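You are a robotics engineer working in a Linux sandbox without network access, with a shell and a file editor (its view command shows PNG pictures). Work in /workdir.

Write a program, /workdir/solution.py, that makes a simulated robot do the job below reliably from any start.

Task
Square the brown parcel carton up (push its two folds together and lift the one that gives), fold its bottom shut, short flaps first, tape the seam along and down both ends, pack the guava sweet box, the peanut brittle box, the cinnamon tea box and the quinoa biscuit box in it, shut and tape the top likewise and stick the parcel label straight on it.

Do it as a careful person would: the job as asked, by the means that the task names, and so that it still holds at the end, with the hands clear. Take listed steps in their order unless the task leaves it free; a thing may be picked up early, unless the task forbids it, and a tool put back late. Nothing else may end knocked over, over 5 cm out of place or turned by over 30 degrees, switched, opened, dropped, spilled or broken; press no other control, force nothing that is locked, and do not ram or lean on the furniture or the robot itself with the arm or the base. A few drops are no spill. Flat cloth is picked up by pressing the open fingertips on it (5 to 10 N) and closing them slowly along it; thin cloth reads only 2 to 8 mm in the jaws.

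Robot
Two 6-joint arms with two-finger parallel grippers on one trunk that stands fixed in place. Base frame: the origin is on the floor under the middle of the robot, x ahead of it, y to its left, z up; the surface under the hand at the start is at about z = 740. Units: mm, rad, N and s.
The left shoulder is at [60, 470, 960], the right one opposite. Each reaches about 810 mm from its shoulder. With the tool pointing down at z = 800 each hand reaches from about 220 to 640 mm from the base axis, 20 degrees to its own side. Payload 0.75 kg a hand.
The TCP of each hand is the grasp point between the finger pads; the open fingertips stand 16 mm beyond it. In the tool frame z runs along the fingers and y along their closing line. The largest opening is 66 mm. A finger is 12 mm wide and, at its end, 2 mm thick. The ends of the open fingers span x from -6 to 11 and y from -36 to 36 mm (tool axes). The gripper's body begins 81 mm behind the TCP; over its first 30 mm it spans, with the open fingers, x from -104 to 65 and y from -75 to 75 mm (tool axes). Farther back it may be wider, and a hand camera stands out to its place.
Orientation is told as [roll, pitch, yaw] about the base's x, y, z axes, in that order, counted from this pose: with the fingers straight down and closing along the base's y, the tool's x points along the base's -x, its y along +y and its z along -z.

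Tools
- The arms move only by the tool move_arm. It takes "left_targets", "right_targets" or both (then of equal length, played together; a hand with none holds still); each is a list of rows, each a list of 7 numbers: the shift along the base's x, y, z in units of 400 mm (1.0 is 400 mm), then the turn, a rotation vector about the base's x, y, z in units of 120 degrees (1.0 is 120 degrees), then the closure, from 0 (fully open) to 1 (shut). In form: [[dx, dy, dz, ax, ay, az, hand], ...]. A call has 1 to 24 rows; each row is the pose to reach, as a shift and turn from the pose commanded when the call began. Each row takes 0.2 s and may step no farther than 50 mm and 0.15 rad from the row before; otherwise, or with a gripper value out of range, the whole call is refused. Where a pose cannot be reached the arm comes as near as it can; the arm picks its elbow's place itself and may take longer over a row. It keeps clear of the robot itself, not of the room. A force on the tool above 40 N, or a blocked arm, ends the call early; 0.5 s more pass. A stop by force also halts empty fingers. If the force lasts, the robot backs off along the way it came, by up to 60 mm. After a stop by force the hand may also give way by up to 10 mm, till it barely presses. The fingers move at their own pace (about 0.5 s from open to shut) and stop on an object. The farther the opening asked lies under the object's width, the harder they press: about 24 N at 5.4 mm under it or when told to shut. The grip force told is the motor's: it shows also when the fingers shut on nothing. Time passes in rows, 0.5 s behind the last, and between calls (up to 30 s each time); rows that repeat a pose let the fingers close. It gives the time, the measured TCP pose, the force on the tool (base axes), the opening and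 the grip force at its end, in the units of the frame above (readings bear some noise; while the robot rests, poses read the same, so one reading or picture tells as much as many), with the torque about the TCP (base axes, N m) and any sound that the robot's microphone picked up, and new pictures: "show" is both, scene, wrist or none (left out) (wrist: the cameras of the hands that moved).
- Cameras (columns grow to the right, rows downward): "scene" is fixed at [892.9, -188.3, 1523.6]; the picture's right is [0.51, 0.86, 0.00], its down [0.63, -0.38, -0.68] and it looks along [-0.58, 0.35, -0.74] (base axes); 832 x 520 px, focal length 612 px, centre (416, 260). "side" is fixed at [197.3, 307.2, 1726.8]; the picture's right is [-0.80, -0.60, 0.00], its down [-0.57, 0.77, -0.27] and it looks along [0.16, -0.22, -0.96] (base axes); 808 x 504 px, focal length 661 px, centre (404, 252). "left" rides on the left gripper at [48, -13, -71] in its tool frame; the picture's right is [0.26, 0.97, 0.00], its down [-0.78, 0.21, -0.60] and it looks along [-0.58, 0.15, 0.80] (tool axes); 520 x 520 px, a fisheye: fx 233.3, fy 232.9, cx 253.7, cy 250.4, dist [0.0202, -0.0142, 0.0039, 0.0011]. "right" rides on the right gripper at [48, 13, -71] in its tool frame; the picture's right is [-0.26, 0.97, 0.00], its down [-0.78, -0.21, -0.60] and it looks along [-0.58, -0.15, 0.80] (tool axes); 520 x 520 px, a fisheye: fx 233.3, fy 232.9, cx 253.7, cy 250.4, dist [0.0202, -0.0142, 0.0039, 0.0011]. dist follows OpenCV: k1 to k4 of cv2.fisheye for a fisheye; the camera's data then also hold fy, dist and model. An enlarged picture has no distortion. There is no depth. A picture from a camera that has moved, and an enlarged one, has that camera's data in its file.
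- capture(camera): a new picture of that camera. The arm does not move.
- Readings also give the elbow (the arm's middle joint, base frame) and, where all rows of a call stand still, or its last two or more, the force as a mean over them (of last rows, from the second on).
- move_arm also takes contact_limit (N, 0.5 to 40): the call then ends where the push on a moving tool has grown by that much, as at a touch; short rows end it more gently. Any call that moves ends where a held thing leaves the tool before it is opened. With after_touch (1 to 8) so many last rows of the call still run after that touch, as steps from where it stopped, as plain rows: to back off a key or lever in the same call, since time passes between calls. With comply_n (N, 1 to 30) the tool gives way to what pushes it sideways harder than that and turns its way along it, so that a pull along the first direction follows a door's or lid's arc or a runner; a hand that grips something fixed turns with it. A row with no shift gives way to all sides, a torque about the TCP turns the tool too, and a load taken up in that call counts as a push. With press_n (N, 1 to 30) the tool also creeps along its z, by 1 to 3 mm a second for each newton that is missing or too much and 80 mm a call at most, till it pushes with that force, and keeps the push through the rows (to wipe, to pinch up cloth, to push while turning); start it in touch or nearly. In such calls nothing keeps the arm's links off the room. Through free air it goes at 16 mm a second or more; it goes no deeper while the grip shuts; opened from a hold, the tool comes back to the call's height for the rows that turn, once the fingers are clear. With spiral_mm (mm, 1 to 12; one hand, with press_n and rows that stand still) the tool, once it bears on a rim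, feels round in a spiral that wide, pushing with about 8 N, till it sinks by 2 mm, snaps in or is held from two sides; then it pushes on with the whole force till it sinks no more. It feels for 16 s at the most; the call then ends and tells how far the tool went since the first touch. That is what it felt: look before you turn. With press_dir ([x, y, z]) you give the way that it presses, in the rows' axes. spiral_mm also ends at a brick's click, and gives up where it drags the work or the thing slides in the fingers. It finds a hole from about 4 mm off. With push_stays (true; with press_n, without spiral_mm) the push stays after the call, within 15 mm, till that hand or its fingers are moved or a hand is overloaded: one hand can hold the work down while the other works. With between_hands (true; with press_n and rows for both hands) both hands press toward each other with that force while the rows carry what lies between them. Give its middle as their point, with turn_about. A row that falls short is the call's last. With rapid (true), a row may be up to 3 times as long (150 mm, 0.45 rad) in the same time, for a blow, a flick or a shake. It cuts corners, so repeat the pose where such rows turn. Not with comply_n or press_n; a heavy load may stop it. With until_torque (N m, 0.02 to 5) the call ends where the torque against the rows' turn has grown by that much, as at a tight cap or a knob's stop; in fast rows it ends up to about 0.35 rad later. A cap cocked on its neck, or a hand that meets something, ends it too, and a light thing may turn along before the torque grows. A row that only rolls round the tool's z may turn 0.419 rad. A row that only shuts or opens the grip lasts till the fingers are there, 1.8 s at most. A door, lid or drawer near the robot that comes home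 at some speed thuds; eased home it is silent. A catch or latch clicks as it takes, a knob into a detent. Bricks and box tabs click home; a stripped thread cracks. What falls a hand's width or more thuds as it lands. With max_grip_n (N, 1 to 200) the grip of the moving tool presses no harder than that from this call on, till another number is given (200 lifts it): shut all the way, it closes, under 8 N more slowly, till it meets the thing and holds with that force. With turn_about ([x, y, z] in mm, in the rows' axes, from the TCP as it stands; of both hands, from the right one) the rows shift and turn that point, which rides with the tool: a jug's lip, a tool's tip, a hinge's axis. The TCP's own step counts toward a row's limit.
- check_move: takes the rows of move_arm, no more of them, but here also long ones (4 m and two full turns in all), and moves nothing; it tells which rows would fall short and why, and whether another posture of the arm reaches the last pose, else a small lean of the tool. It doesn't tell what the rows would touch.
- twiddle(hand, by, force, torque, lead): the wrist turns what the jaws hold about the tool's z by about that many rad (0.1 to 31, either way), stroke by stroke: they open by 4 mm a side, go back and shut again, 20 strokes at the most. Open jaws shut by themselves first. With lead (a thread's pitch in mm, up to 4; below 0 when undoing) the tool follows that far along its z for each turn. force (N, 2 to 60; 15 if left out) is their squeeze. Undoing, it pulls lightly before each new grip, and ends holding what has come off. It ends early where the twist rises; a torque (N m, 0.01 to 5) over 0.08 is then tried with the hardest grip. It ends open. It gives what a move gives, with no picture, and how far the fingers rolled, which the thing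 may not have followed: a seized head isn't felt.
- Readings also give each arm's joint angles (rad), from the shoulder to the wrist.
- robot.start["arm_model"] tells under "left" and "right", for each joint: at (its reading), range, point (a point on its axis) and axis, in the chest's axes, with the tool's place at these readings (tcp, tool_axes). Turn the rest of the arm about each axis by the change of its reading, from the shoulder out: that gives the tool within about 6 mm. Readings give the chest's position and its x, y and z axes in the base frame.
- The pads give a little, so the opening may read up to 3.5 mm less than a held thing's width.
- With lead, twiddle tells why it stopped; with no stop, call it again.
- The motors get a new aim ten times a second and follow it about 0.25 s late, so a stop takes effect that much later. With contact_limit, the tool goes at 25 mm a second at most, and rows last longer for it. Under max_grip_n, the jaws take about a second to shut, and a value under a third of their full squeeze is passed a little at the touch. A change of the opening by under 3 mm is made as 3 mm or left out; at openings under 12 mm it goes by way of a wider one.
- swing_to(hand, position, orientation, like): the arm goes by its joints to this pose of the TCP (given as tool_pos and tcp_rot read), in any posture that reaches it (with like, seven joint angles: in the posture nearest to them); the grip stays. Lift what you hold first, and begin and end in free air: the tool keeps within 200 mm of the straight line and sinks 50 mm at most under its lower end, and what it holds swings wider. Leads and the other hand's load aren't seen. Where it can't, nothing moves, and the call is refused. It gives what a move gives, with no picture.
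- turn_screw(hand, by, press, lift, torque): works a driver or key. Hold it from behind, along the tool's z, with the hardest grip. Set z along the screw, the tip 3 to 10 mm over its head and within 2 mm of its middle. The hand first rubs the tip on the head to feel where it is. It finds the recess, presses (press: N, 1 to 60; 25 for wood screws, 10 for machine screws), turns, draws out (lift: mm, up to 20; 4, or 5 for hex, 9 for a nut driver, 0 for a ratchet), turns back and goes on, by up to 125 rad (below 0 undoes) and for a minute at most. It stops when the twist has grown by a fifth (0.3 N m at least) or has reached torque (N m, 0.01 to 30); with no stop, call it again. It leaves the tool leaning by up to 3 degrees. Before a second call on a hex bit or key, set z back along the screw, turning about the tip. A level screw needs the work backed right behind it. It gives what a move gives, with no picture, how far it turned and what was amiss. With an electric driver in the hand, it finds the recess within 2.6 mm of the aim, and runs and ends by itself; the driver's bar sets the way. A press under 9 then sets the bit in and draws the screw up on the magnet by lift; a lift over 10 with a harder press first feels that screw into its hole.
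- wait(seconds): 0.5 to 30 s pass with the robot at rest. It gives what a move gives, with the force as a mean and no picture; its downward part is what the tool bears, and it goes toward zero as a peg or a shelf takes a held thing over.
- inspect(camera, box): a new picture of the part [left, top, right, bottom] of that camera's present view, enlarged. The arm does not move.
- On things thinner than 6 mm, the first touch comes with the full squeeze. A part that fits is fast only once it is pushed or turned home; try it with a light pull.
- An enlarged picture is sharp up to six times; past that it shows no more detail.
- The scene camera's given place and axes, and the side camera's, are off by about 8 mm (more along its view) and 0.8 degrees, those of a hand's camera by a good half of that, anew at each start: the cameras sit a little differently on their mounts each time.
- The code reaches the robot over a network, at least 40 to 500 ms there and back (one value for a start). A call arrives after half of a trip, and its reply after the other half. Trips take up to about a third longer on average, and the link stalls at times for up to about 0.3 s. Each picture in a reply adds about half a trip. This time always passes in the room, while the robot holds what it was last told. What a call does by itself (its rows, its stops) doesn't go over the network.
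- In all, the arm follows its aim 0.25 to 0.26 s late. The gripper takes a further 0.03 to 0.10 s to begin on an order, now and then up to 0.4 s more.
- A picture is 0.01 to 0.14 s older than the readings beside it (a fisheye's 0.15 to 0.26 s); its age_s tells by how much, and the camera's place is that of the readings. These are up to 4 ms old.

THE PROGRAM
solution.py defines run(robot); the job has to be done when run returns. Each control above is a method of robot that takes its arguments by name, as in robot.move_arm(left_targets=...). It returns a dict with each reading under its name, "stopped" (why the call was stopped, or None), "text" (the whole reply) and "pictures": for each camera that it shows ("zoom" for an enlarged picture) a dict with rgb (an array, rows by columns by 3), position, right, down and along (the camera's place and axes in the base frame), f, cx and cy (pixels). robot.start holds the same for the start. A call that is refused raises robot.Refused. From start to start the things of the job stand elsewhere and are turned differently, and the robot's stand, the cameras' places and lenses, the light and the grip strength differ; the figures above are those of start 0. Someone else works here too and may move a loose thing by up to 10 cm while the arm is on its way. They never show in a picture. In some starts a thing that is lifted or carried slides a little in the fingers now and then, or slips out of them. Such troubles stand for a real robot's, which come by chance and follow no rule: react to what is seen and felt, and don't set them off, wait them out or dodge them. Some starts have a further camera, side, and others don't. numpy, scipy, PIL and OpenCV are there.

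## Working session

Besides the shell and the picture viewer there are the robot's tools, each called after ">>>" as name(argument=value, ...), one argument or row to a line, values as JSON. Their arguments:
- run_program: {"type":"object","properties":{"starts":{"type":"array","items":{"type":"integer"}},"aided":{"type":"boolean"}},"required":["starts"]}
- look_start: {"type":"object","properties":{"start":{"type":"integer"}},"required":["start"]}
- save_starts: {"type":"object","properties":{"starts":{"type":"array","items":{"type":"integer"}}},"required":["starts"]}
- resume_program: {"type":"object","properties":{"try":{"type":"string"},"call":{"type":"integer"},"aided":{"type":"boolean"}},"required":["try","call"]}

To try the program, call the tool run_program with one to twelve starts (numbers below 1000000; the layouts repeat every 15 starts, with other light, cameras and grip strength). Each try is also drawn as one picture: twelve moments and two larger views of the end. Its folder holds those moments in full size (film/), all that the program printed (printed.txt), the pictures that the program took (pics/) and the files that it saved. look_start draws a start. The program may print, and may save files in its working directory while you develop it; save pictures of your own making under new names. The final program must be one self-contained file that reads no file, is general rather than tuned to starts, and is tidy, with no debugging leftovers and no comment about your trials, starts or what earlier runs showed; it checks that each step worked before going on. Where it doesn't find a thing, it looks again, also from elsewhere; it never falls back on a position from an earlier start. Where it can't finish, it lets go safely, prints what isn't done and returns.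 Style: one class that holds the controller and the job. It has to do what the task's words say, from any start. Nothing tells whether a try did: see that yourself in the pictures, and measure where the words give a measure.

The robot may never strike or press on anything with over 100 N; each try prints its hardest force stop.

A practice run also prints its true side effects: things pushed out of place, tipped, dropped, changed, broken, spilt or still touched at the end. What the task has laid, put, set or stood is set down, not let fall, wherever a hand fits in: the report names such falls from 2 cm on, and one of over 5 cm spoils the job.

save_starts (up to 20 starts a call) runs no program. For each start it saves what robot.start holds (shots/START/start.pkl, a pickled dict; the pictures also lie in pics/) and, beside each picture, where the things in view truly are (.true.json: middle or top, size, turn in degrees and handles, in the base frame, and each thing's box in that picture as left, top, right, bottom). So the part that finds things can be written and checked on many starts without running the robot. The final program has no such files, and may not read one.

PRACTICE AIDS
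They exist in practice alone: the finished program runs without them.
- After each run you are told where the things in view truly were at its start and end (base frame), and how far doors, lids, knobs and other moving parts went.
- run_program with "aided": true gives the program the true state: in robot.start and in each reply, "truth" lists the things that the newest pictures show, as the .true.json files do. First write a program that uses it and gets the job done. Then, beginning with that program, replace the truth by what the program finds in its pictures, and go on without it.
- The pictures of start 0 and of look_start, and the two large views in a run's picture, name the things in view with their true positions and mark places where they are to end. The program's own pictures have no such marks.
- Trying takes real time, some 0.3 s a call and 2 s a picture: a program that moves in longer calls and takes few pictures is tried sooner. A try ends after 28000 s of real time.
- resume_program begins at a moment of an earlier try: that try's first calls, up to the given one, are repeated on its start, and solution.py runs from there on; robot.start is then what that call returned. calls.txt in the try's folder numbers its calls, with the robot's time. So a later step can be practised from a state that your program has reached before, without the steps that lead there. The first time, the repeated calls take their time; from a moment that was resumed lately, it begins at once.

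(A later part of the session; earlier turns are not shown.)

```bash
cd /workdir && cat src/00_head.py src/10_control.py src/20_survey.py
```

```text
"""Square, tape, pack, close and label a parcel carton with two arms.

Lengths are mm, forces N and angles rad unless a name or a docstring says degrees.
A pose is a pair (position, rotation matrix) in the base frame.
"""
from collections import namedtuple

import cv2
import numpy as np
from scipy import ndimage
from scipy.optimize import least_squares
from scipy.spatial.transform import Rotation

HANDS = ("left", "right")
X, Y, Z = np.eye(3)
DOWN = np.diag([-1.0, 1.0, -1.0])
TABLE = 740.0

# Arm: link lengths, joint ranges and the stiffness of the joint servos (N mm / rad).
UPPER_ARM = np.array([59.55, 0.0, 300.0])
FOREARM, HAND_LENGTH, FINGERTIP = 300.0, 199.8, 16.0
JOINT_RANGE = np.array([[-3.05, 3.05], [-1.81, 1.22], [0.04, 3.10],
                        [-3.05, 3.05], [-1.83, 2.19], [-3.05, 3.05]])
STIFFNESS = np.array([86.0, 330.0, 220.0, 48.0, 105.0, 30.0]) * 1e3
OPEN, SHUT = 0.0, 1.0
TIP = np.array([3.0, 0.0, FINGERTIP])
# Balls that enclose a finger (beside its pad) and the rest of the hand: x, y, z in the tool frame, radius.
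FINGER_BALLS = np.array([[3, 1, 12, 4], [2, 7, -8, 10], [1, 14, -33, 16], [0, 18, -56, 22]], float)
HAND_BALLS = np.array([[0, y, -86, 18] for y in (-54, -27, 0, 27, 54)]
                      + [[0, 0, -115, 38], [0, 0, -155, 34], [0, 0, -200, 34], [50, 0, -75, 18],
                         [-45, 0, -125, 20], [-82, 0, -125, 32]], float)

Step = namedtuple("Step", "p R grip push joints", defaults=(None,) * 5)
Step.__doc__ = """A waypoint of one hand. None keeps the last value; push is the force that the hand is
to exert there; with joints (True or a posture) the way there is straight in joint space."""

Box = namedtuple("Box", "centre axes half")


class Trouble(Exception):
    """A step of the job has not worked and cannot be repeated."""


def vec(*values):
    return np.array(values, float)


def unit(v):
    v = np.asarray(v, float)
    return v / np.linalg.norm(v, axis=-1, keepdims=True)


def turn(axis, degrees):
    return Rotation.from_rotvec(unit(axis) * np.radians(degrees)).as_matrix()


def rotvec(R):
    return Rotation.from_matrix(R).as_rotvec()


def from_rotvec(v):
    return Rotation.from_rotvec(v).as_matrix()


def heading(degrees):
    return vec(np.cos(np.radians(degrees)), np.sin(np.radians(degrees)), 0.0)


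def bearing(v):
    return float(np.degrees(np.arctan2(v[1], v[0])))


def wrap(degrees, period=360.0):
    return (degrees + period / 2) % period - period / 2


def leaning(toward, degrees):
    """The direction that leans from straight down toward a level direction."""
    return unit(toward) * np.sin(np.radians(degrees)) - Z * np.cos(np.radians(degrees))


def tool_axes(z, x=None, y=None):
    """The tool orientation with the fingers along z and its x or y as near as can be to the one given."""
    z = unit(z)
    if x is not None:
        x = unit(x - z * (z @ x))
        return np.stack([x, np.cross(z, x), z], 1)
    y = unit(y - z * (z @ y))
    return np.stack([np.cross(y, z), y, z], 1)


def about(axis, angle):
    c, s = np.cos(angle), np.sin(angle)
    R = np.eye(3)
    i, j = (axis + 1) % 3, (axis + 2) % 3
    R[i, i], R[i, j], R[j, i], R[j, j] = c, -s, s, c
    return R


def side_of(hand):
    return -1.0 if hand == "left" else 1.0


def shoulder(hand):
    return vec(60.0, -470.0 * side_of(hand), 960.0)


def arm_chain(hand, q):
    """Points on and directions of the six joint axes, and the tool's pose."""
    s = side_of(hand)
    waist = about(2, s * q[0])
    elbow = shoulder(hand) + waist @ about(1, q[1]) @ UPPER_ARM
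    fore = waist @ about(1, q[1] + q[2] - np.pi / 2)
    wrist = elbow + FOREARM * fore[:, 0]
    rolled = fore @ about(0, s * q[3])
    last = rolled @ about(1, q[4]) @ about(0, s * q[5])
    points = np.array([shoulder(hand), shoulder(hand), elbow, wrist, wrist, wrist])
    axes = np.array([s * Z, waist[:, 1], waist[:, 1], s * fore[:, 0], rolled[:, 1], s * last[:, 0]])
    return points, axes, wrist + HAND_LENGTH * last[:, 0], last @ about(1, np.pi / 2)


def forward(hand, q):
    return arm_chain(hand, q)[2:]


def jacobian(hand, q):
    points, axes, p, _ = arm_chain(hand, q)
    return np.vstack([np.cross(axes, p - points).T, axes.T])


def inverse(hand, p, R, near=None):
    """Elbow-up joint angles for a pose (nearest to a posture, else with the least forearm roll)."""
    s = side_of(hand)
    w = p - HAND_LENGTH * R[:, 2] - shoulder(hand)
    upper, reach = np.linalg.norm(UPPER_ARM), np.linalg.norm(w)
    if not 60 < reach < upper + FOREARM - 0.2:
        return None
    offset = np.arctan2(UPPER_ARM[0], UPPER_ARM[2])
    waist = np.arctan2(w[1], w[0])
    lift = (np.arctan2(np.hypot(w[0], w[1]), w[2]) - offset
            - np.arccos((upper ** 2 + reach ** 2 - FOREARM ** 2) / (2 * upper * reach)))
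    bend = np.pi + offset - np.arccos((upper ** 2 + FOREARM ** 2 - reach ** 2) / (2 * upper * FOREARM))
    M = (about(2, waist) @ about(1, lift + bend - np.pi / 2)).T @ R @ about(1, -np.pi / 2)
    postures = []
    for f in (1, -1):
        q = vec(s * waist, lift, bend, s * np.arctan2(f * M[1, 0], -f * M[2, 0]),
                f * np.arccos(np.clip(M[0, 0], -1, 1)), s * np.arctan2(f * M[0, 1], f * M[0, 2]))
        if near is not None:
            q[[3, 5]] += 2 * np.pi * np.round((near - q)[[3, 5]] / (2 * np.pi))
        postures.append(q)
    return min(postures, key=lambda q: abs(q[3]) if near is None else np.abs(q - near).sum())


def within_range(q, margin=0.0):
    return q is not None and bool(np.all(q > JOINT_RANGE[:, 0] + margin) and np.all(q < JOINT_RANGE[:, 1] - margin))


def reaching(point, R, spot=TIP, **more):
    """The waypoint that brings a spot of the tool frame, the fingertips unless told, to a point."""
    return Step(point - R @ spot, R, **more)


def level_box(centre, yaw, size):
    return Box(np.asarray(centre, float), turn(Z, yaw), np.asarray(size, float) / 2)


def box_distance(box, points):
    d = np.abs((points - box.centre) @ box.axes) - box.half
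    return np.linalg.norm(np.maximum(d, 0), axis=-1) + np.minimum(d.max(-1), 0)


def project(view, points):
    """Pixel coordinates (pixel middles at whole numbers) of points in a view."""
    d = (np.asarray(points, float) - view["p"]) @ view["R"]
    if view["dist"] is None:
        scale = 1 / np.maximum(d[..., 2], 1e-6)
    else:
        r = np.hypot(d[..., 0], d[..., 1]) + 1e-9
        angle = np.arctan2(r, d[..., 2])
        scale = angle * np.polyval([*view["dist"][::-1], 1.0], np.minimum(angle, 1.7) ** 2) / r
    return view["centre"] + view["focal"] * d[..., :2] * scale[..., None]


def camera_rays(view, pixels):
    """Unit rays through pixels, in the camera's own axes."""
    m = (np.asarray(pixels, float) - view["centre"]) / view["focal"]
    if view["dist"] is None:
        return unit(np.concatenate([m, np.ones_like(m[..., :1])], -1))
    r = np.linalg.norm(m, axis=-1, keepdims=True) + 1e-9
    angle = r
    for _ in range(8):
        angle = r / np.polyval([*view["dist"][::-1], 1.0], angle ** 2)
    return np.concatenate([np.sin(angle) * m / r, np.cos(angle)], -1)


class ParcelPacker:
    def __init__(self, robot):
        self.robot = robot
        self.reading = robot.start
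        self.zero = {h: np.zeros(6) for h in HANDS}
        self.mount = {h: np.zeros(6) for h in HANDS}
        self.grip = {h: OPEN for h in HANDS}
        self.push = {h: np.zeros(3) for h in HANDS}
        self.slack = {h: np.zeros(6) for h in HANDS}
        self.trim = {h: np.zeros(6) for h in HANDS}
        self.aim = {h: self.joints(h) for h in HANDS}
        self.command = {h: self.read_pose(h) for h in HANDS}
        self.synced = {h: False for h in HANDS}
        self.load = {h: np.zeros((0, 4)) for h in HANDS}
        self.things = {"table": level_box((800, 0, TABLE - 200), 0, (1200, 3000, 400)),
                       "stand": level_box((-30, 0, 733), 0, (420, 1200, 200)),
                       "background": level_box((925, 250, 900), 0, (600, 500, 450))}

    # ------------------------------------------------------------------ readings

    def call(self, name, **arguments):
        reply = getattr(self.robot, name)(**arguments)
        if "left_tool_pos" in reply:
            self.reading = reply
        return reply

    def read_pose(self, hand):
        angles = self.reading[hand + "_tcp_rot"]
        return vec(*self.reading[hand + "_tool_pos"]), Rotation.from_euler("xyz", angles).as_matrix() @ DOWN

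    def read_joints(self, hand):
        q = vec(*self.reading[hand + "_joint angles"])[[0, 1, 3, 4, 5, 6]]
        for _ in range(2):
            p, R = forward(hand, q)
            told_p, told_R = self.read_pose(hand)
            J = jacobian(hand, q) * vec(1, 1, 1, 200, 200, 200)[:, None]
            gap = np.r_[told_p - p, 200 * rotvec(told_R @ R.T)]
            q = q + np.linalg.solve(J.T @ J + 400 * np.eye(6), J.T @ gap)
        return q

    def joints(self, hand):
        return self.read_joints(hand) + self.zero[hand]

    def pose(self, hand):
        """Where the tool truly is."""
        return forward(hand, self.joints(hand))

    def aimed(self, hand):
        """Where the tool was last sent."""
        return forward(hand, self.aim[hand])

    def force(self, hand):
        return vec(*self.reading[hand + "_wrist_force"])

    def width(self, hand):
        return self.reading[hand + "_grip_width"]

    # ------------------------------------------------------------------ motion

    def motor_aim(self, hand, q, slack, push):
        """The motor angles that bring the joints to q against sag, friction and a force on the tool."""
        points = arm_chain(hand, q)[0]
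        reach = np.hypot(*(points[3] - points[0])[:2])
        friction = vec(0.002, 0.003 + 2.5e-5 * reach, 0.008, 0.003, 0.005, 0.003)
        sag = vec(0.0, friction[1], 0.009, 0.0, 0.0, 0.0)
        give = jacobian(hand, q)[:3].T @ push / STIFFNESS
        return q - self.zero[hand] - sag + friction * slack + give + self.trim[hand]

    def trace(self, hand, q, step, fractions):
        """The postures at some fractions of the way from q to a waypoint; None if one is out of reach."""
        p0, R0 = forward(hand, q)
        p1 = p0 if step.p is None else step.p
        R1 = R0 if step.R is None else step.R
        if step.joints is not None:
            goal = inverse(hand, p1, R1) if step.joints is True else step.joints
            return [q + (goal - q) * f for f in fractions] if within_range(goal) else None
        spin, way = rotvec(R1 @ R0.T), []
        for f in fractions:
            q = inverse(hand, p0 + (p1 - p0) * f, from_rotvec(spin * f) @ R0, q)
            if not within_range(q):
                return None
            way.append(q)
        return way

    def plan(self, paths, pace, spin):
        """Cuts the waypoints of one or both hands into rows of (posture, grip, push)."""
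        rows = {h: [(self.aim[h], self.grip[h], self.push[h])] for h in paths}
        for i in range(max(map(len, paths.values()))):
            steps = {h: path[i] if i < len(path) else Step() for h, path in paths.items()}
            count = 1
            for h, step in steps.items():
                q, _, push = rows[h][-1]
                way = self.trace(h, q, step, np.linspace(0, 1, 9))
                if way is None:
                    raise Trouble(f"the {h} hand cannot reach {np.round(step.p if step.p is not None else 0)}")
                for a, b in zip(way, way[1:]):
                    (pa, Ra), (pb, Rb) = forward(h, a), forward(h, b)
                    count = max(count, 8 * np.linalg.norm(pb - pa) / pace, 8 * np.abs(b - a).max() / 0.25,
                                8 * np.linalg.norm(rotvec(Rb @ Ra.T)) / spin)
                if step.push is not None:
                    count = max(count, np.linalg.norm(step.push - push) / 4)
            fractions = np.linspace(0, 1, int(np.ceil(count - 1e-3)) + 1)[1:]
            for h, step in steps.items():
                q, grip, push = rows[h][-1]
                way = self.trace(h, q, step, fractions)
                if way is None:
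                    raise Trouble(f"the {h} hand cannot follow its way")
                end = push if step.push is None else step.push
                rows[h] += [(q, grip if step.grip is None else step.grip, push + (end - push) * f)
                            for q, f in zip(way, fractions)]
        return {h: r[1:] for h, r in rows.items()}

    def move(self, left=None, right=None, pace=30.0, spin=0.11, dwell=0, **options):
        """Moves along waypoints at pace mm and spin rad a row. Tells whether the end was reached."""
        paths = {h: [p] if isinstance(p, Step) else list(p) for h, p in zip(HANDS, (left, right)) if p is not None}
        rows = self.plan(paths, pace, spin)
        rows = {h: r + r[-1:] * dwell for h, r in rows.items()}
        total = len(next(iter(rows.values())))
        size = int(np.ceil(total / np.ceil(total / 22)))
        return all(self.play({h: r[i:i + size] for h, r in rows.items()}, options) for i in range(0, total, size))

    def play(self, rows, options):
        targets, ends = {}, {}
        for h, path in rows.items():
            (p0, R0), q0, slack = self.command[h], self.aim[h], self.slack[h]
            last_p, last_R = p0, R0
            targets[h + "_targets"] = []
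            for q, grip, push in path:
                slack, q0 = np.clip(slack + (q - q0) / 0.003, -1, 1), q
                p, R = forward(h, self.motor_aim(h, q, slack, push))
                shift, spin = p - last_p, rotvec(R @ last_R.T)
                last_p = last_p + shift * min(1.0, 49 / (np.linalg.norm(shift) + 1e-9))
                last_R = from_rotvec(spin * min(1.0, 0.147 / (np.linalg.norm(spin) + 1e-9))) @ last_R
                targets[h + "_targets"].append(
                    [*map(float, (last_p - p0) / 400), *map(float, rotvec(last_R @ R0.T) / np.radians(120)), float(grip)])
            ends[h] = (last_p, last_R), slack
        reply = self.call("move_arm", **targets, **options)
        reached = not reply["stopped"] and "out of reach" not in reply["text"]
        for h, path in rows.items():
            self.aim[h], self.grip[h], self.push[h] = path[-1]
            self.command[h], self.slack[h] = ends[h]
            if not reached:
                self.aim[h], self.push[h] = self.joints(h), np.zeros(3)
                self.command[h], self.synced[h] = self.read_pose(h), False
        return reached

    def sync(self, hand):
        """In free air: makes the robot's commanded pose known exactly."""
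        if self.synced[hand]:
            return
        q = self.motor_aim(hand, self.aim[hand], self.slack[hand], np.zeros(3))
        p, R = forward(hand, q)
        try:
            self.call("swing_to", hand=hand, position=p.tolist(), like=np.insert(q, 2, 0.0).tolist(),
                      orientation=Rotation.from_matrix(R @ DOWN).as_euler("xyz").tolist())
        except self.robot.Refused:
            return
        self.command[hand], self.synced[hand] = (p, R), True

    # ------------------------------------------------------------------ clearance

    def balls(self, hand, q, grip, fingers=True):
        """Balls (x, y, z, radius) that enclose an arm and what it holds."""
        points, _, p, R = arm_chain(hand, q)
        finger = FINGER_BALLS[0 if fingers else 2:] + vec(0, 33 * (1 - grip), 0, 0)
        tool = np.vstack([finger, finger * vec(1, -1, 1, 1), HAND_BALLS, self.load[hand]])
        links = [[*(a + (b - a) * f), 34] for a, b in (points[1:3], points[2:4]) for f in (0.4, 0.6, 0.8, 1.0)]
        return np.vstack([np.c_[p + tool[:, :3] @ R.T, tool[:, 3]], links])

    def clearance(self, hand, q, grip=None, skip=(), fingers=True):
        """How near an arm in a posture comes to the other arm or a known thing, and to which."""
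        mine = self.balls(hand, q, self.grip[hand] if grip is None else grip, fingers)
        gaps = {name: (box_distance(box, mine[:, :3]) - mine[:, 3]).min()
                for name, box in self.things.items() if name not in skip}
        other = HANDS[hand == "left"]
        if other not in skip:
            its = self.balls(other, self.aim[other], self.grip[other])
            gaps[other] = (np.linalg.norm(mine[:, None, :3] - its[:, :3], axis=2) - mine[:, 3:] - its[:, 3]).min()
        return min((gap, name) for name, gap in gaps.items())

    def route(self, hand, step, skip=()):
        """Waypoints of a short way through free air to a pose."""
        start = self.aim[hand]
        goal = inverse(hand, step.p, step.R)
        if not within_range(goal):
            raise Trouble(f"the {hand} hand cannot reach {np.round(step.p)}")
        grip = min(self.grip[hand], self.grip[hand] if step.grip is None else step.grip)

        def raised(q):
            p, R = forward(hand, q)
            inward = unit((shoulder(hand) - p) * vec(1, 1, 0))
            found = (inverse(hand, p + up * Z + back * inward, R, q)
                     for up, back in ((50, 0), (110, 0), (180, 0), (260, 0), (110, 70), (200, 120)))
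            return [q] + [v for v in found if within_range(v)]

        known = {}

        def room(a, b):
            key = a.tobytes() + b.tobytes()
            if key not in known:
                count = 2 + int(np.abs(b - a).max() / 0.06)
                known[key] = min(self.clearance(hand, a + (b - a) * f, grip, skip)[0] for f in np.linspace(0, 1, count))
            return known[key]

        wanted = min(25.0, room(start, start) - 1, room(goal, goal) - 1)
        home = inverse(hand, vec(300, -400 * side_of(hand), 1150), DOWN)
        ways = [[start, a, *via, b, goal] for a in raised(start) for b in raised(goal) for via in ([], [home])]
        ways.sort(key=lambda way: sum(np.abs(b - a)[:5].max() for a, b in zip(way, way[1:])))
        for way in ways:
            if all(room(a, b) >= (wanted if i in (0, len(way) - 2) or a is start or b is goal else 20)
                   for i, (a, b) in enumerate(zip(way, way[1:]))):
                return [Step(grip=step.grip, joints=b) for a, b in zip(way, way[1:]) if b is not a]
        raise Trouble(f"the {hand} hand finds no free way to {np.round(step.p)}")

    def travel(self, hand, step, skip=(), **options):
        """Goes through free air to a pose."""
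        self.sync(hand)
        return self.move(**{hand: self.route(hand, step, skip)}, **options)

    # ------------------------------------------------------------------ cameras

    def look(self, hand):
        """A picture of a hand's camera, placed where that camera truly is."""
        picture = self.call("capture", camera=hand)["pictures"][hand]
        p, R = self.read_pose(hand)
        u, _, vt = np.linalg.svd(np.stack([picture[k] for k in ("right", "down", "along")], 1))
        view = dict(hand=hand, rgb=picture["rgb"], q=self.read_joints(hand),
                    on_tool=(R.T @ (picture["position"] - p), R.T @ u @ vt),
                    focal=vec(picture["f"], picture["fy"]), centre=vec(picture["cx"], picture["cy"]) - 0.5,
                    dist=list(picture["dist"]))
        return self.place(view)

    def place(self, view):
        p, R = forward(view["hand"], view["q"] + self.zero[view["hand"]])
        mount = self.mount[view["hand"]]
        view["tool"] = p, R
        view["p"] = p + R @ (view["on_tool"][0] + mount[:3])
        view["R"] = R @ from_rotvec(mount[3:]) @ view["on_tool"][1]
        return view

    def calibrate(self, views):
        """Fits the joints' zero points and the cameras' mounts to the features that the views share."""
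        sift, found = cv2.SIFT_create(1800, contrastThreshold=0.02), []
        for view in views:
            grey = cv2.resize(cv2.cvtColor(view["rgb"], cv2.COLOR_RGB2GRAY), None, fx=2, fy=2,
                              interpolation=cv2.INTER_CUBIC)
            keys, marks = sift.detectAndCompute(grey, None)
            pixels = (np.array([k.pt for k in keys]) - 0.75) / 2
            found.append((pixels, camera_rays(view, pixels), np.sqrt(marks / marks.sum(1, keepdims=True))))
        first, second, rays_a, rays_b = [], [], [], []
        for i, (pixels, rays, marks) in enumerate(found):
            for j, (pixels_j, rays_j, marks_j) in enumerate(found[:i]):
                if np.linalg.norm(views[i]["p"] - views[j]["p"]) < 25:
                    continue
                likeness = marks @ marks_j.T
                best = likeness.argmax(1)
                gaps = np.sqrt(np.maximum(2 - 2 * np.partition(likeness, -2, axis=1)[:, -2:], 1e-6))
                good = np.flatnonzero((gaps[:, 1] < 0.75 * gaps[:, 0])
                                      & (likeness.argmax(0)[best] == np.arange(len(best)))
                                      & (np.linalg.norm(pixels - pixels_j[best], axis=1) > 4))
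                first += [i] * len(good)
                second += [j] * len(good)
                rays_a.append(rays[good])
                rays_b.append(rays_j[best[good]])
        rays_a, rays_b, first, second = np.vstack(rays_a), np.vstack(rays_b), np.array(first), np.array(second)
        spread = np.tile(np.r_[np.radians([0.4, 0.4, 0.4, 2, 2, 2]), 3, 3, 3, np.radians([0.4, 0.4, 0.4])], 2)

        def misfit(x):
            for h, part in zip(HANDS, (x * spread).reshape(2, 12)):
                self.zero[h], self.mount[h] = part[:6], part[6:]
            places, axes = (np.array([self.place(v)[k] for v in views]) for k in "pR")
            a = np.einsum("nij,nj->ni", axes[first], rays_a)
            b = np.einsum("nij,nj->ni", axes[second], rays_b)
            base = unit(places[second] - places[first])
            na, nb = np.cross(base, a), np.cross(base, b)
            return (na * b).sum(1) / np.sqrt((na ** 2).sum(1) + (nb ** 2).sum(1) + 1e-4)

        x = np.zeros(24)
        for scale in (0.06, 0.04, 0.03, 0.02, 0.015, 0.01, 0.007, 0.005, 0.003, 0.002, 0.002, 0.002, 0.002):
            r = misfit(x)
            J = np.stack([(misfit(x + 1e-3 * e) - r) / 1e-3 for e in np.eye(24)], 1)
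            weight = 0.3 / (1 + (r / scale) ** 2) ** 2 / scale ** 2
            x = x - np.linalg.solve(J.T @ (J * weight[:, None]) + np.eye(24), J.T @ (weight * r) + x)
        return int((np.abs(misfit(x)) < 0.003).sum())

    # ------------------------------------------------------------------ survey

    def tour(self):
        """Looks at the table with both hands from many sides and calibrates on those pictures."""
        self.move(*(Step(vec(330, -300 * side_of(h), 1040), DOWN, joints=True) for h in HANDS))
        for h in HANDS:
            self.sync(h)
        # x, y, z, lean (degrees), the way it leans, and the hand's turn about the upright
        stations = {
            "left": [(330, 330, 1060, 0, 0, 0), (400, 600, 930, 0, 0, 0), (330, 560, 960, 35, -70, -40),
                     (420, 430, 930, 25, 180, -100), (470, 280, 900, 20, -60, -130), (400, 150, 920, 40, -70, -60),
                     (480, 200, 900, 30, 0, 10), (440, 380, 920, 25, 80, 80), (340, 250, 1000, 10, 180, 30)],
            "right": [(330, -260, 1040, 0, 0, 0), (350, -130, 920, 0, 0, 0), (440, -100, 930, 35, 40, 60),
                      (480, -200, 900, 20, 100, 130), (400, -280, 900, 30, 90, 90), (330, -330, 930, 20, 180, 30),
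                      (450, -260, 900, 25, -40, -50), (400, -180, 900, 15, 180, -20), (330, -200, 1000, 15, 60, 40)]}
        views = []
        for pair in zip(*stations.values()):
            self.move(*(Step(vec(x, y, z), turn(np.cross(heading(way), Z), lean) @ turn(Z, spin) @ DOWN, joints=True)
                        for x, y, z, lean, way, spin in pair), dwell=2)
            views += [self.look(h) for h in HANDS]
        matches = self.calibrate(views)
        for h in HANDS:
            self.aim[h] = self.aim[h] + self.zero[h]
        return views, matches
```

```bash
cd /workdir && cat dv.py && cat solution.py && cat dry.py
```

```text
import sys,time,pickle,os,glob,copy
sys.path.insert(0,'/workdir')
from job import *
from PIL import Image
np.set_printoptions(precision=1,suppress=True,linewidth=220)
SKIP=('robot','t0','log','T','reading','ncall','verbose')
def start_key(s): return tuple(np.round(s['pictures']['scene']['position']).astype(int))
class D(ParcelPacker):
    """dev wrapper: logging, checkpoints, truth"""
    def __init__(s,robot,ck=None):
        s.log=[]; s.t0=time.time(); s.T={}; s.ncall=0; s.verbose=True
        if ck is None:
            super().__init__(robot); s.cams={c:{k:v for k,v in p.items() if k!='rgb'}|{'shape':p['rgb'].shape} for c,p in robot.start['pictures'].items() if c in('scene','side')}; s.key=start_key(robot.start)
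        else:
            st=pickle.load(open(f'/workdir/runs/{ck}.ck','rb')); super().__init__(robot)
            s.__dict__.update(st)
            if 'left_tool_pos' in robot.start: s.reading=robot.start
        s.note(robot.start)
    def note(s,r):
        for t in r.get('truth') or []: s.T[t['name'].replace('brown parcel carton','c').strip()]=t
    def call(s,name,**a):
        r=super().call(name,**a); s.ncall+=1; s.note(r)
        if r.get('stopped') or 'out of reach' in r.get('text',''):
            print('  !!',s.ncall,[l[:170] for l in r['text'].split('\n') if 'stopped' in l or 'reach' in l])
        for l in r.get('text','').split('\n'):
            if 'sound' in l or 'hear' in l: print('  sound',s.ncall,l)
        return r
    def play(s,rows,options):
        ok=super().play(rows,options)
        s.log.append(dict(n=s.ncall,ok=ok,hands=list(rows),reading={k:v for k,v in s.reading.items() if k not in('pictures','text','truth')},
            **{k:copy.deepcopy(getattr(s,k)) for k in('aim','command','slack','push','synced','zero')}))
        return ok
    def ck(s,name):
        pickle.dump({k:v for k,v in s.__dict__.items() if k not in('robot','t0','log','verbose')}|{'reading':{k:v for k,v in s.reading.items() if k!='pictures'}},open(f'{name}.ck','wb'))
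        pickle.dump(s.log,open('moves.pkl','wb'))
        print('CK',name,'call',s.ncall)
    def cached(s):
        """calibration of this start from an earlier tour"""
        s.zero,s.mount=pickle.load(open('/workdir/cal.pkl','rb'))[s.key]
        for h in HANDS: s.aim[h]=s.joints(h); s.sync(h)
    def rep(s,tag,hs=HANDS):
        o=f"{tag} #{s.ncall} t={s.reading['clock']:.0f}/{time.time()-s.t0:.0f}"
        for h in hs:
            p,R=s.pose(h); c,Rc=s.aimed(h)
            o+=f" |{h[0]} {p} e={p-c} er={np.degrees(rotvec(R@Rc.T))} F={s.force(h)} w={s.width(h)}"
        print(o)
    def see(s,name,P=None,size=280,cams=('scene','side')):
        for c in cams:
            if c in HANDS or P is None: p=s.call('capture',camera=c)['pictures'][c]
            else:
                p=s.cams[c]; d=np.asarray(P,float)-p['position']; z=d@p['along']; u=(p['cx']+p['f']*(d@p['right'])/z,p['cy']+p['f']*(d@p['down'])/z); h=size*p['f']/z; hh,ww=p['shape'][:2]
                p=s.call('inspect',camera=c,box=[int(max(0,u[0]-h)),int(max(0,u[1]-h*.62)),int(min(ww,u[0]+h)),int(min(hh,u[1]+h*.62))])['pictures']['zoom']
            Image.fromarray(p['rgb']).save(f'{name}_{c}.png')
        s.ang(name)
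    def ang(s,tag):
        g=lambda k:('%.0f'%s.T[k]['now'] if k in s.T else '?')
        c=s.T.get('c',{}); i=s.T.get('c inside',{})
        if s.T: print(f"{tag}: wall {g('c left wall')}/{g('c right wall')}",*[e+' '+','.join(w[0].upper()+g(f'c {w} {e} flap') for w in('left','right','front','back')) for e in('bottom','top')],'c',c.get('centre'),c.get('yaw'),c.get('tilt'),'in',i.get('top'),i.get('yaw'))
TIP=vec(3,0,16)
def at(p,R,point=TIP,**k): return Step(np.asarray(p,float)-R@point,R,**k)
def tipof(d,h,point=TIP):
    p,R=d.pose(h); return p+R@point
def zoomh(d,name,h,P,half=70):
    p,R=d.pose(h); 
    if not hasattr(d,'proto'): d.proto={}
    if h not in d.proto: d.proto[h]=d.look(h)
    w=d.place(dict(d.proto[h],q=d.read_joints(h))); u=project(w,P)
    a=np.clip(u-half,0,520-2*half).astype(int)
    p=d.call('inspect',camera=h,box=[int(a[0]),int(a[1]),int(a[0]+2*half),int(a[1]+2*half)])['pictures']['zoom']
    Image.fromarray(p['rgb']).save(f'{name}.png')
def gun_in_tool(d):
    """gun axes and origin in the left tool's frame, from the truth (assumes no roll about the handle)"""
    g=d.T['red tape gun']; p,R=d.pose('left'); c=R.T@(g['centre']-p); k=unit(c-R.T@(g['handles'][0]-p))
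    w=unit(np.cross(k,Y)); w=w*-np.sign(w[2] if abs(w[2])>.2 else -w[0]*d.gsign); s=np.cross(w,k); a=np.arctan2(13,94)
    u=k*np.cos(a)-s*np.sin(a); return c,np.stack([u,np.cross(w,u),w],1)
def truth_frame(d,cams=('scene','side')):
    """carton frame from fresh truth: O, axes [a (right->left wall), b (front->back), h (bottom->top)], wall angle"""
    old=d.T; d.T={}
    for c in cams:
        if c in d.cams or c in HANDS: d.call('capture',camera=c)
    T=d.T; d.T={**old,**T}
    th=next((T[k]['now'] if 'back' not in k else 180-T[k]['now'] for k in('c left wall','c right wall','c back wall') if k in T),90); t=np.radians(th)
    s=vec(-np.cos(t),np.sin(t),0); o=vec(np.sin(t),np.cos(t),0)
    mid={'front':-75*s-2*Y,'back':75*s+2*Y,'left':110*X+2*o,'right':-110*X-2*o}; m=[];w=[]
    for k,p in mid.items():
        n='c' if k=='front' else f'c {k} wall'
        if n in T: m.append(p); w.append(T[n]['centre'])
        for e,sg in(('top',1),('bottom',-1)):
            n=f'c {k} {e} flap'
            if n in T: m.append(p+sg*Z*(50.5 if k in('front','back') else 47)); w.append(T[n]['pivot'])
    m=np.array(m); w=np.array(w,float); r,res=Rotation.align_vectors(w-w.mean(0),m-m.mean(0)); R=r.as_matrix()
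    O=w.mean(0)-R@m.mean(0); print('   frame',O,'a %.1f'%bearing(R[:,0]),'h',R[:,2]*100,'wall',th,'n',len(m),'res %.1f'%res)
    return O,R,th
FLAPS={'left':(1,0),'right':(-1,0),'far':(0,1),'near':(0,-1)}
class Rim:
    """upper end of the standing carton: C centre at long hinge height"""
    def __init__(s,O,F,th=90):
        s.C=O+50.5*Z; s.a=unit(F[:,0]*vec(1,1,0)); s.a=s.a*np.sign(s.a[1]); s.b=np.cross(s.a,Z); s.ang={k:0. for k in FLAPS}
    def hinge(s,k):
        i,j=FLAPS[k]; out=i*s.a+j*s.b
        return s.C+112*i*s.a+77*j*s.b-3.5*abs(i)*Z,out,np.cross(Z,out)
    def on(s,k,phi,r,off=2,along=0):
        H,out,t=s.hinge(k); c,n=np.cos(np.radians(phi)),np.sin(np.radians(phi))
        return H+r*(c*Z-n*out)+off*(n*Z+c*out)+along*t
    def normal(s,k,phi):
        H,out,t=s.hinge(k); return np.sin(np.radians(phi))*Z+np.cos(np.radians(phi))*out
    def boxes(s,**ang):
        o={}
        for k,(i,j) in FLAPS.items():
            H,out,t=s.hinge(k); w=75 if i else 112; phi=ang.get(k,s.ang[k]); n=s.normal(k,phi)
            o['w_'+k]=Box(H-90*Z,np.stack([t,out,Z],1),vec(w+2,2,90))
            o['f_'+k]=Box(s.on(k,phi,38,0),np.stack([t,n,np.cross(t,n)],1),vec(w-2,2,38))
        return o
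def choose(d,hand,pts,worlds,grip=1,leans=range(0,61,10),ok=lambda R:True,spot=TIP,cap=10,pref=None):
    """one orientation for a list of tip points; worlds: extra boxes at each"""
    base=dict(d.things); best=[]
    for lean in leans:
        for way in (range(0,360,30) if lean else [0]):
            for roll in range(0,360,30):
                R=turn(np.cross(heading(way),Z),lean)@turn(Z,roll)@DOWN
                if not ok(R): continue
                q=None; sc=99
                for p,w in zip(pts,worlds):
                    q=inverse(hand,p-R@spot,R,q)
                    if not within_range(q,.05) or q[2]<.45 or abs(q[4])<.25: sc=-99; break
                    d.things={**base,**w}; sc=min(sc,d.clearance(hand,q,grip,skip=HANDS,fingers=False)[0])
                    if sc<-5: break
                best.append((min(sc,cap)-lean/20-abs(q[5] if q is not None else 0)*.3-(pref(R) if pref else 0),sc,lean,way,roll))
    d.things=base; b=max(best); print('   choose',hand,np.round(b,1))
    return turn(np.cross(heading(b[3]),Z),b[2])@turn(Z,b[4])@DOWN
def firm(d,hands,limit=12,n=2,gain=.8):
    for _ in range(n):
        st={}
        for h in hands:
            J=jacobian(h,d.aim[h])[:3]; C=(J/STIFFNESS)@J.T; err=d.aimed(h)[0]-d.pose(h)[0]
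            f=d.push[h]+gain*np.linalg.solve(C+1.0*np.eye(3),err); st[h]=Step(push=f*min(1,limit/np.linalg.norm(f)))
        d.move(**st,dwell=1)
    print('     push',[d.push[h] for h in hands])
ROLLER=vec(135,-44.5,0)
def gunR(G,m,beta):
    u=-Z*np.cos(np.radians(beta))-m*np.sin(np.radians(beta)); w=np.cross(Z,m)
    return np.stack([u,np.cross(w,u),w],1)@G.T
def held(x):
    """gun origin and axes in the tool from (u of TCP, w of TCP, droop deg, twist deg)"""
    c,n=np.cos(np.radians(x[2])),np.sin(np.radians(x[2])); G=np.array([[c,0,n],[0,-1,0],[n,0,-c]])@turn(Z,x[3])
    return -G@vec(x[0],-13,x[1]),G
def fit_held(v,x0=(-50,0,53,0),rad=37.5,verbose=False):
    p,R=v['tool']; rgb=v['rgb'].astype(float); red=(rgb[...,0]>1.9*rgb[...,1]+8)&(rgb[...,1]<1.5*rgb[...,2]+8)
    c,G=held(x0); u=project(v,p+R@(c+G@vec(30,14,25))).round().astype(int)
    lab,n=ndimage.label(ndimage.binary_opening(red,iterations=1)); ids=lab[max(0,u[1]-15):u[1]+15,u[0]-30:u[0]+30]; m=ndimage.binary_fill_holes(lab==np.bincount(ids[ids>0]).argmax())
    hull=cv2.convexHull(np.argwhere(m)[:,::-1].astype(np.int32))[:,0]; rays=camera_rays(v,hull)@v['R'].T@R; o=R.T@(v['p']-p)
    def f(x):
        c,G=held(x); a=(o-c)@G; d=rays@G; q=a+d*((25-a[2])/d[:,2])[:,None]
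        return np.r_[np.hypot(q[:,0]-30,q[:,1]-14)-rad,(x-x0)/vec(5,3,4,5)]
    s=least_squares(f,vec(*x0),loss='soft_l1')
    if verbose: print(s.x,np.abs(s.fun).mean())
    return s.x
DRY=bool(os.environ.get('DRY'))
if DRY:
    class FakeRobot:
        Refused=Exception
        def __init__(s,start): s.start=start
    def _play(s,rows,options):
        s.ncall+=1; worst=(999,'','')
        for i in range(len(next(iter(rows.values())))):
            for h,path in rows.items(): s.aim[h],s.grip[h],s.push[h]=path[i]
            for h in rows: worst=min(worst,(*s.clearance(h,s.aim[h],fingers=False),h))
        if worst[0]<8: print('   near',s.ncall,'%.0f'%worst[0],*worst[1:])
        s.reading=dict(s.reading,clock=s.reading['clock']+.2*(i+1)+1.0); return True
    D.play=_play; D.joints=lambda s,h:s.aim[h] if hasattr(s,'aim') and h in s.aim else s.read_joints(h)
    D.see=lambda s,*a,**k:None; D.ck=lambda s,n:None; D.sync=lambda s,h:None; D.look=lambda s,h:dict(rgb=np.zeros((4,4,3),np.uint8)); zoomh=lambda *a,**k:None
    def _call(s,name,**a):
        s.ncall+=1
        if name=='capture': s.T.update(s.T0)
        return {}
    D.call=_call; _init=D.__init__
    def _i(s,robot,ck=None): _init(s,robot,ck); s.T0=dict(s.T)
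    D.__init__=_i
    fit_held=lambda v,x0=(-50,0,53,0),**k:vec(*x0)
GUN=np.array([[30+27*i,14+27*j,0,34] for i,j in((1,0),(-1,0),(0,1),(0,-1))]+[[135,-44.5,12,17],[135,-44.5,-12,17],[95,-22,0,30]],float)
import sys; sys.path.insert(0,'/workdir')
from dv import *
def run(robot):
    d=D(robot,ck='041_start11/beside'); O,F,th=truth_frame(d); r=Rim(O,F)
    m=r.a; top=r.C+2*Z; W=3.5*Z; ax=np.stack([r.a,r.b,Z],1)
    x0=fit_held(d.look('left'),(-60,-2,53,0)); print(x0); c,G=held(x0); roller=c+G@ROLLER
    def say(k,look=False):
        p,R=d.pose('left'); u=R@G[:,0]; print(k,d.ncall,(p+R@roller-top)@ax,'beta %.0f'%np.degrees(np.arctan2(-u@m,-u[2])),d.width('left'),d.force('left'),fit_held(d.look('left'),x0) if look else '')
        return (p+R@roller-top)@ax
    def g(a,z,b,sk=0,f=None,n=None): return at(top+a*m+z*Z,turn(m,-sk)@gunR(G,m,b),roller,push=None if f is None else W-f*n)
    a=-126; B=-22
    d.move(g(-134,-58,B),pace=5); 
    for i in range(3):
        d.move(g(a,-58,B,0,4.5,-m),pace=3,dwell=2); a=say('touch',True)[0]
    for z in (-44,-30,-16,-2):
        d.move(g(a,z,B),pace=4,dwell=1); a=say(f'z{z}')[0]
    da=a+126
    for t,b,f in ((60,-15,3.5),(30,-5,3.5),(0,5,4)):
        n=Z*np.cos(np.radians(t))-m*np.sin(np.radians(t)); d.move(g(-110+da*t/90+16*n@m,-2+16*n[2],b,0,f,n),pace=3,dwell=1); say(f'g{t}')
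    d.move(g(-90,12,10,0,5,Z),pace=4,dwell=1); say('a90',True)
    d.move(g(-40,12,10),pace=8,dwell=1); say('a40')
    d.move([g(-30,40,10,0,0,Z),g(60,100,20),g(200,100,20)],pace=15); say('off')
    p,R=d.aimed('right'); d.move(right=[Step(p+15*Z,push=0*Z),Step(p+40*Z-40*r.a)],pace=10)
    d.move(right=at(top-190*m+10*Z,tool_axes(leaning(m,55),x=Z),grip=0,joints=True),dwell=1); d.see('end',top,260,['right']); d.ck('end')
import os,sys,re,pickle,runpy
os.environ['DRY']='1'
import dv
src=open('solution.py').read(); m=re.search(r"ck='([^']+)'",src)
start=pickle.load(open(f'runs/{m.group(1)}.ck','rb'))['reading'] if m else pickle.load(open(f'shots/{sys.argv[1]}/start.pkl','rb'))
runpy.run_path('solution.py')['run'](dv.FakeRobot(start))
```

View /workdir/runs/043_start11/end_right.png

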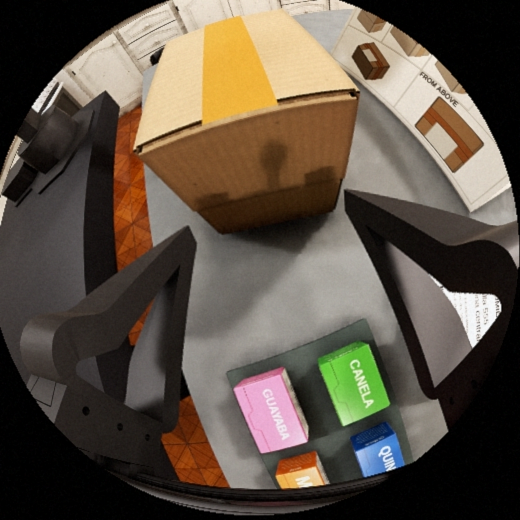

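```bash
cd /workdir && cat runs/043_start11/printed.txt && cat runs/041_start11/solution.py && cat runs/034_start11/solution.py && cat runs/034_start11/printed.txt
```

```text
   frame [424.5 258.  866.4] a 79.0 h [   0.1   -0.1 -100. ] wall 89.7 n 9 res 1.2
[-61.4  -2.7  53.3  -0.8]
touch 311 [-124.1    0.2  -62.4] beta -22 21.8 [  4.2 -13.7  -2.2] [-61.7  -2.5  53.    0.3]
touch 313 [-123.9    0.1  -62.4] beta -22 21.8 [  4.3 -13.4  -1.6] [-61.7  -2.8  53.5   0.5]
touch 315 [-123.5    0.4  -63.1] beta -22 21.8 [  4.2 -12.5  -2.4] [-61.9  -2.8  53.4   0.6]
z-44 317 [-122.1   -0.7  -49.2] beta -22 21.8 [-0.2 -3.6 -7. ] 
z-30 318 [-122.    -0.6  -34.3] beta -21 21.8 [-0.4 -3.1 -7.5] 
z-16 319 [-121.8   -0.2  -19.8] beta -21 21.8 [-4.5  8.1 -7.6] 
z-2 320 [-121.6   -0.4   -7.2] beta -21 21.8 [-5.2  6.  -8.2] 
g60 321 [-120.8   -1.5    0.7] beta -15 21.8 [  5.6 -12.8   0. ] 
g30 322 [-116.6   -2.8    6. ] beta -5 21.8 [  4.7 -10.5   0.4] 
g0 323 [-113.5   -5.8    7.3] beta 5 21.8 [ 4.6 -6.3  1.3] 
  sound 324 heard: rip
a90 324 [-108.1  -10.     8.2] beta 12 21.8 [ 3.5 -9.7  1.2] [-61.2  -3.4  54.    1.6]
  sound 326 heard: rip
a40 326 [-42.7  -1.6  12.7] beta 10 21.8 [ 4.4 -3.3  3.8] 
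  sound 327 heard: snap
off 327 [202.5  -1.   97.9] beta 20 21.8 [-5.1 -1.6 -8.8] 
end: wall 90/90 bottom L90,R90,F90,B90 top L2,R1,F1,B1 c [349.0, 273.0, 866.0] -101.0 90 in [425.0, 258.0, 911.0] -101.0
CK end call 332
import sys; sys.path.insert(0,'/workdir')
from dv import *
GUN=np.array([[30+27*i,14+27*j,0,34] for i,j in((1,0),(-1,0),(0,1),(0,-1))]+[[135,-44.5,12,17],[135,-44.5,-12,17],[95,-22,0,30]],float)
def run(robot):
    d=D(robot,ck='040_start11/up'); O,F,th=truth_frame(d); r=Rim(O,F)
    d.things['carton']=Box(O+38*F[:,2],F,vec(114,79,90))
    u=heading(-14); v=np.cross(Z,u); P=vec(451,610,769)-52*u-13*v; R=tool_axes(leaning(u,42),x=u)
    d.travel('left',Step(P+80*Z,R,grip=0.2)); d.move(Step(P,R),pace=12,dwell=2); d.move(Step(grip=1),dwell=4); d.move([Step(P+60*Z,R,push=3.5*Z),Step(P+230*Z,R)],pace=15)
    m=r.a; top=r.C+2*Z; W=3.5*Z; ax=np.stack([r.a,r.b,Z],1)
    c,G=held((-57,-2,53,0)); d.load['left']=np.c_[c+GUN[:,:3]@G.T,GUN[:,3]]
    d.move(at(top+260*m+30*Z,gunR(G,m,20),c+G@ROLLER,joints=True),dwell=1)
    x0=fit_held(d.look('left'),(-57,-2,53,0)); print(x0); c,G=held(x0); roller=c+G@ROLLER
    def say(k):
        p,R=d.pose('left'); u=R@G[:,0]; print(k,d.ncall,(p+R@roller-top)@ax,'beta %.0f'%np.degrees(np.arctan2(-u@m,-u[2])),d.width('left'))
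    H=top-75*r.a-60*r.b; way=r.a+.9*r.b; RR=tool_axes(leaning(way,62),x=Z)
    d.travel('right',at(H+50*Z-20*way,RR,grip=.7)); d.things.pop('carton')
    d.move(right=[at(H+12*Z,RR),at(H,RR,push=-8*Z)],pace=6,dwell=2); d.rep('hold',['right'])
    def g(a,z,b,sk=0,f=None,n=None): return at(top+a*m+z*Z,turn(m,-sk)@gunR(G,m,b),roller,push=None if f is None else W-f*n)
    d.move([g(0,35,10),g(-100,30,0),g(-135,20,-12),g(-140,-15,-25,4),g(-138,-58,-28,4)],pace=15,dwell=1); say('beside'); d.see('beside',top,260,['scene']); d.ck('beside')
    d.move(g(-126,-58,-28,4,2.5,-m),pace=3,dwell=2); say('touch')
    for z in (-40,-22,-4):
        d.move(g(-126,z,-28,4),pace=4,dwell=1); say(f'z{z}')
    for a,b in ((60,-15),(30,-5),(0,5)):
        n=Z*np.cos(np.radians(a))-m*np.sin(np.radians(a)); d.move(g(-110+16*n@m,-2+16*n[2],b,0,2,n),pace=3,dwell=1); say(f'g{a}')
    d.move(g(-90,12,10,0,3,Z),pace=4,dwell=1); say('a90')
    d.move(g(-40,12,10),pace=8,dwell=1); say('a40')
    d.move([g(-30,40,10,0,0,Z),g(60,100,20),g(200,100,20)],pace=15); say('off')
    p,R=d.aimed('right'); d.move(right=[Step(p+15*Z,push=0*Z),Step(p+40*Z-40*r.a)],pace=10)
    d.move(right=at(top-190*m+10*Z,tool_axes(leaning(m,55),x=Z),grip=0,joints=True),dwell=1); d.see('end',top,260,['right']); d.ck('end')
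import sys; sys.path.insert(0,'/workdir')
from dv import *
def run(robot):
    d=D(robot,ck='029_start11/down'); O,F,th=truth_frame(d); r=Rim(O,F)
    x0=(-57.5,-2,52.5,0); c,G=held(x0); roller=c+G@ROLLER; m=r.a; top=r.C+2*Z; W=3.5*Z; ax=np.stack([r.a,r.b,Z],1)
    def say(k):
        p,R=d.pose('left'); u=R@G[:,0]; print(k,d.ncall,'rigid',(p+R@roller-top)@ax,'beta %.0f'%np.degrees(np.arctan2(-u@m,-u[2])),d.force('left'),d.width('left'))
    E=top+109*m-2*Z
    for b in (90,95,100,105,110): print(b,[within_range(inverse('left',*at(E+14.5*m-z*Z,gunR(G,m,b),roller)[:2])) for z in(0,30,60)])
    d.move([at(top+a*m+12*Z,gunR(G,m,10),roller,push=W-4*Z) for a in(42,80)],pace=5,dwell=1); say('a80')
    d.move(at(top+100*m+12*Z,gunR(G,m,45),roller,push=W-3*Z),pace=4,spin=.06,dwell=1); say('a100')
    for g,b,f in ((0,60,3),(30,70,2.5),(60,85,2.5),(90,97,4)):
        n=Z*np.cos(np.radians(g))+m*np.sin(np.radians(g)); d.move(at(E+14.5*n,gunR(G,m,b),roller,push=W-f*n),pace=3,spin=.06,dwell=1); say(f'g{g}')
    d.ck('g90')
    for z in (10,20,30,40,50):
        d.move(at(E+14.5*m-z*Z,gunR(G,m,97),roller,push=W-5*m),pace=4,dwell=1); say(f'z{z}')
    d.ck('wall')
    for b in (80,65,55,45,35):
        d.move(at(E+14.5*m-50*Z,gunR(G,m,b),roller,push=W-3*m),pace=4,spin=.06,dwell=1); say(f'b{b}')
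    d.move(at(E+50*m-50*Z,gunR(G,m,45),roller,push=W),pace=6,dwell=2); say('off'); d.see('off',E,130,['scene','left']); d.ck('off')
   frame [434.5 203.3 866.3] a 92.4 h [  -0.    -0.1 -100. ] wall 89.7 n 9 res 2.0
90 [True, True, True]
95 [True, True, True]
100 [True, True, True]
105 [True, True, True]
110 [False, False, False]
  sound 198 heard: rip
a80 198 rigid [77. -1. 13.] beta 10 [ 4.5 -4.5  3.9] 21.8
  sound 200 heard: rip
a100 200 rigid [97.7 -0.8 11.9] beta 45 [-0.1 -0.8  1.9] 21.8
g0 201 rigid [110.4  -1.2  10.8] beta 60 [-0.3 -0.1  1. ] 21.8
g30 202 rigid [117.5  -2.8   5.6] beta 69 [ 1.5  0.9 -0.3] 21.8
g60 203 rigid [120.2  -1.4   3.7] beta 85 [-3.9 -2.1 -0.6] 21.8
  sound 204 heard: rip
g90 204 rigid [124.1   0.7  -6.4] beta 96 [-2.4  0.1 -1. ] 21.8
CK g90 call 204
z10 205 rigid [123.9  -0.2 -15.1] beta 96 [-2.2  1.1 -1.2] 21.8
z20 206 rigid [123.5  -0.2 -25.4] beta 96 [-3.2  2.  -0.5] 21.8
z30 207 rigid [123.4  -1.2 -36.5] beta 96 [-2.1  0.7 -0.7] 21.8
  sound 208 heard: rip
z40 208 rigid [123.7  -1.4 -46.9] beta 96 [-2.2  0.6  0. ] 21.8
z50 209 rigid [123.4  -1.8 -56.2] beta 96 [-2.1  2.1 -1.1] 21.8
CK wall call 209
b80 210 rigid [123.7  -0.9 -58.1] beta 79 [ 2.6  4.6 -7.9] 21.8
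b65 211 rigid [122.9  -1.5 -56.8] beta 64 [ 3.3  2.8 -6.3] 21.8
b55 212 rigid [122.7  -2.2 -55.4] beta 54 [ 0.2  1.7 -8. ] 21.8
b45 213 rigid [122.2  -2.  -54.5] beta 44 [-0.6  1.1 -7.2] 21.8
b35 214 rigid [125.2  -0.5 -53.8] beta 34 [ 0.7  1.7 -7. ] 21.8
off 215 rigid [161.1  -1.8 -56.1] beta 44 [-2.7 -2.5 -4.1] 21.8
off: wall 90/90 bottom L90,R90,F90,B90 top L0,R-0,F0,B1 c [358.0, 200.0, 866.0] -88.0 90 in [435.0, 203.0, 911.0] -88.0
CK off call 217
```

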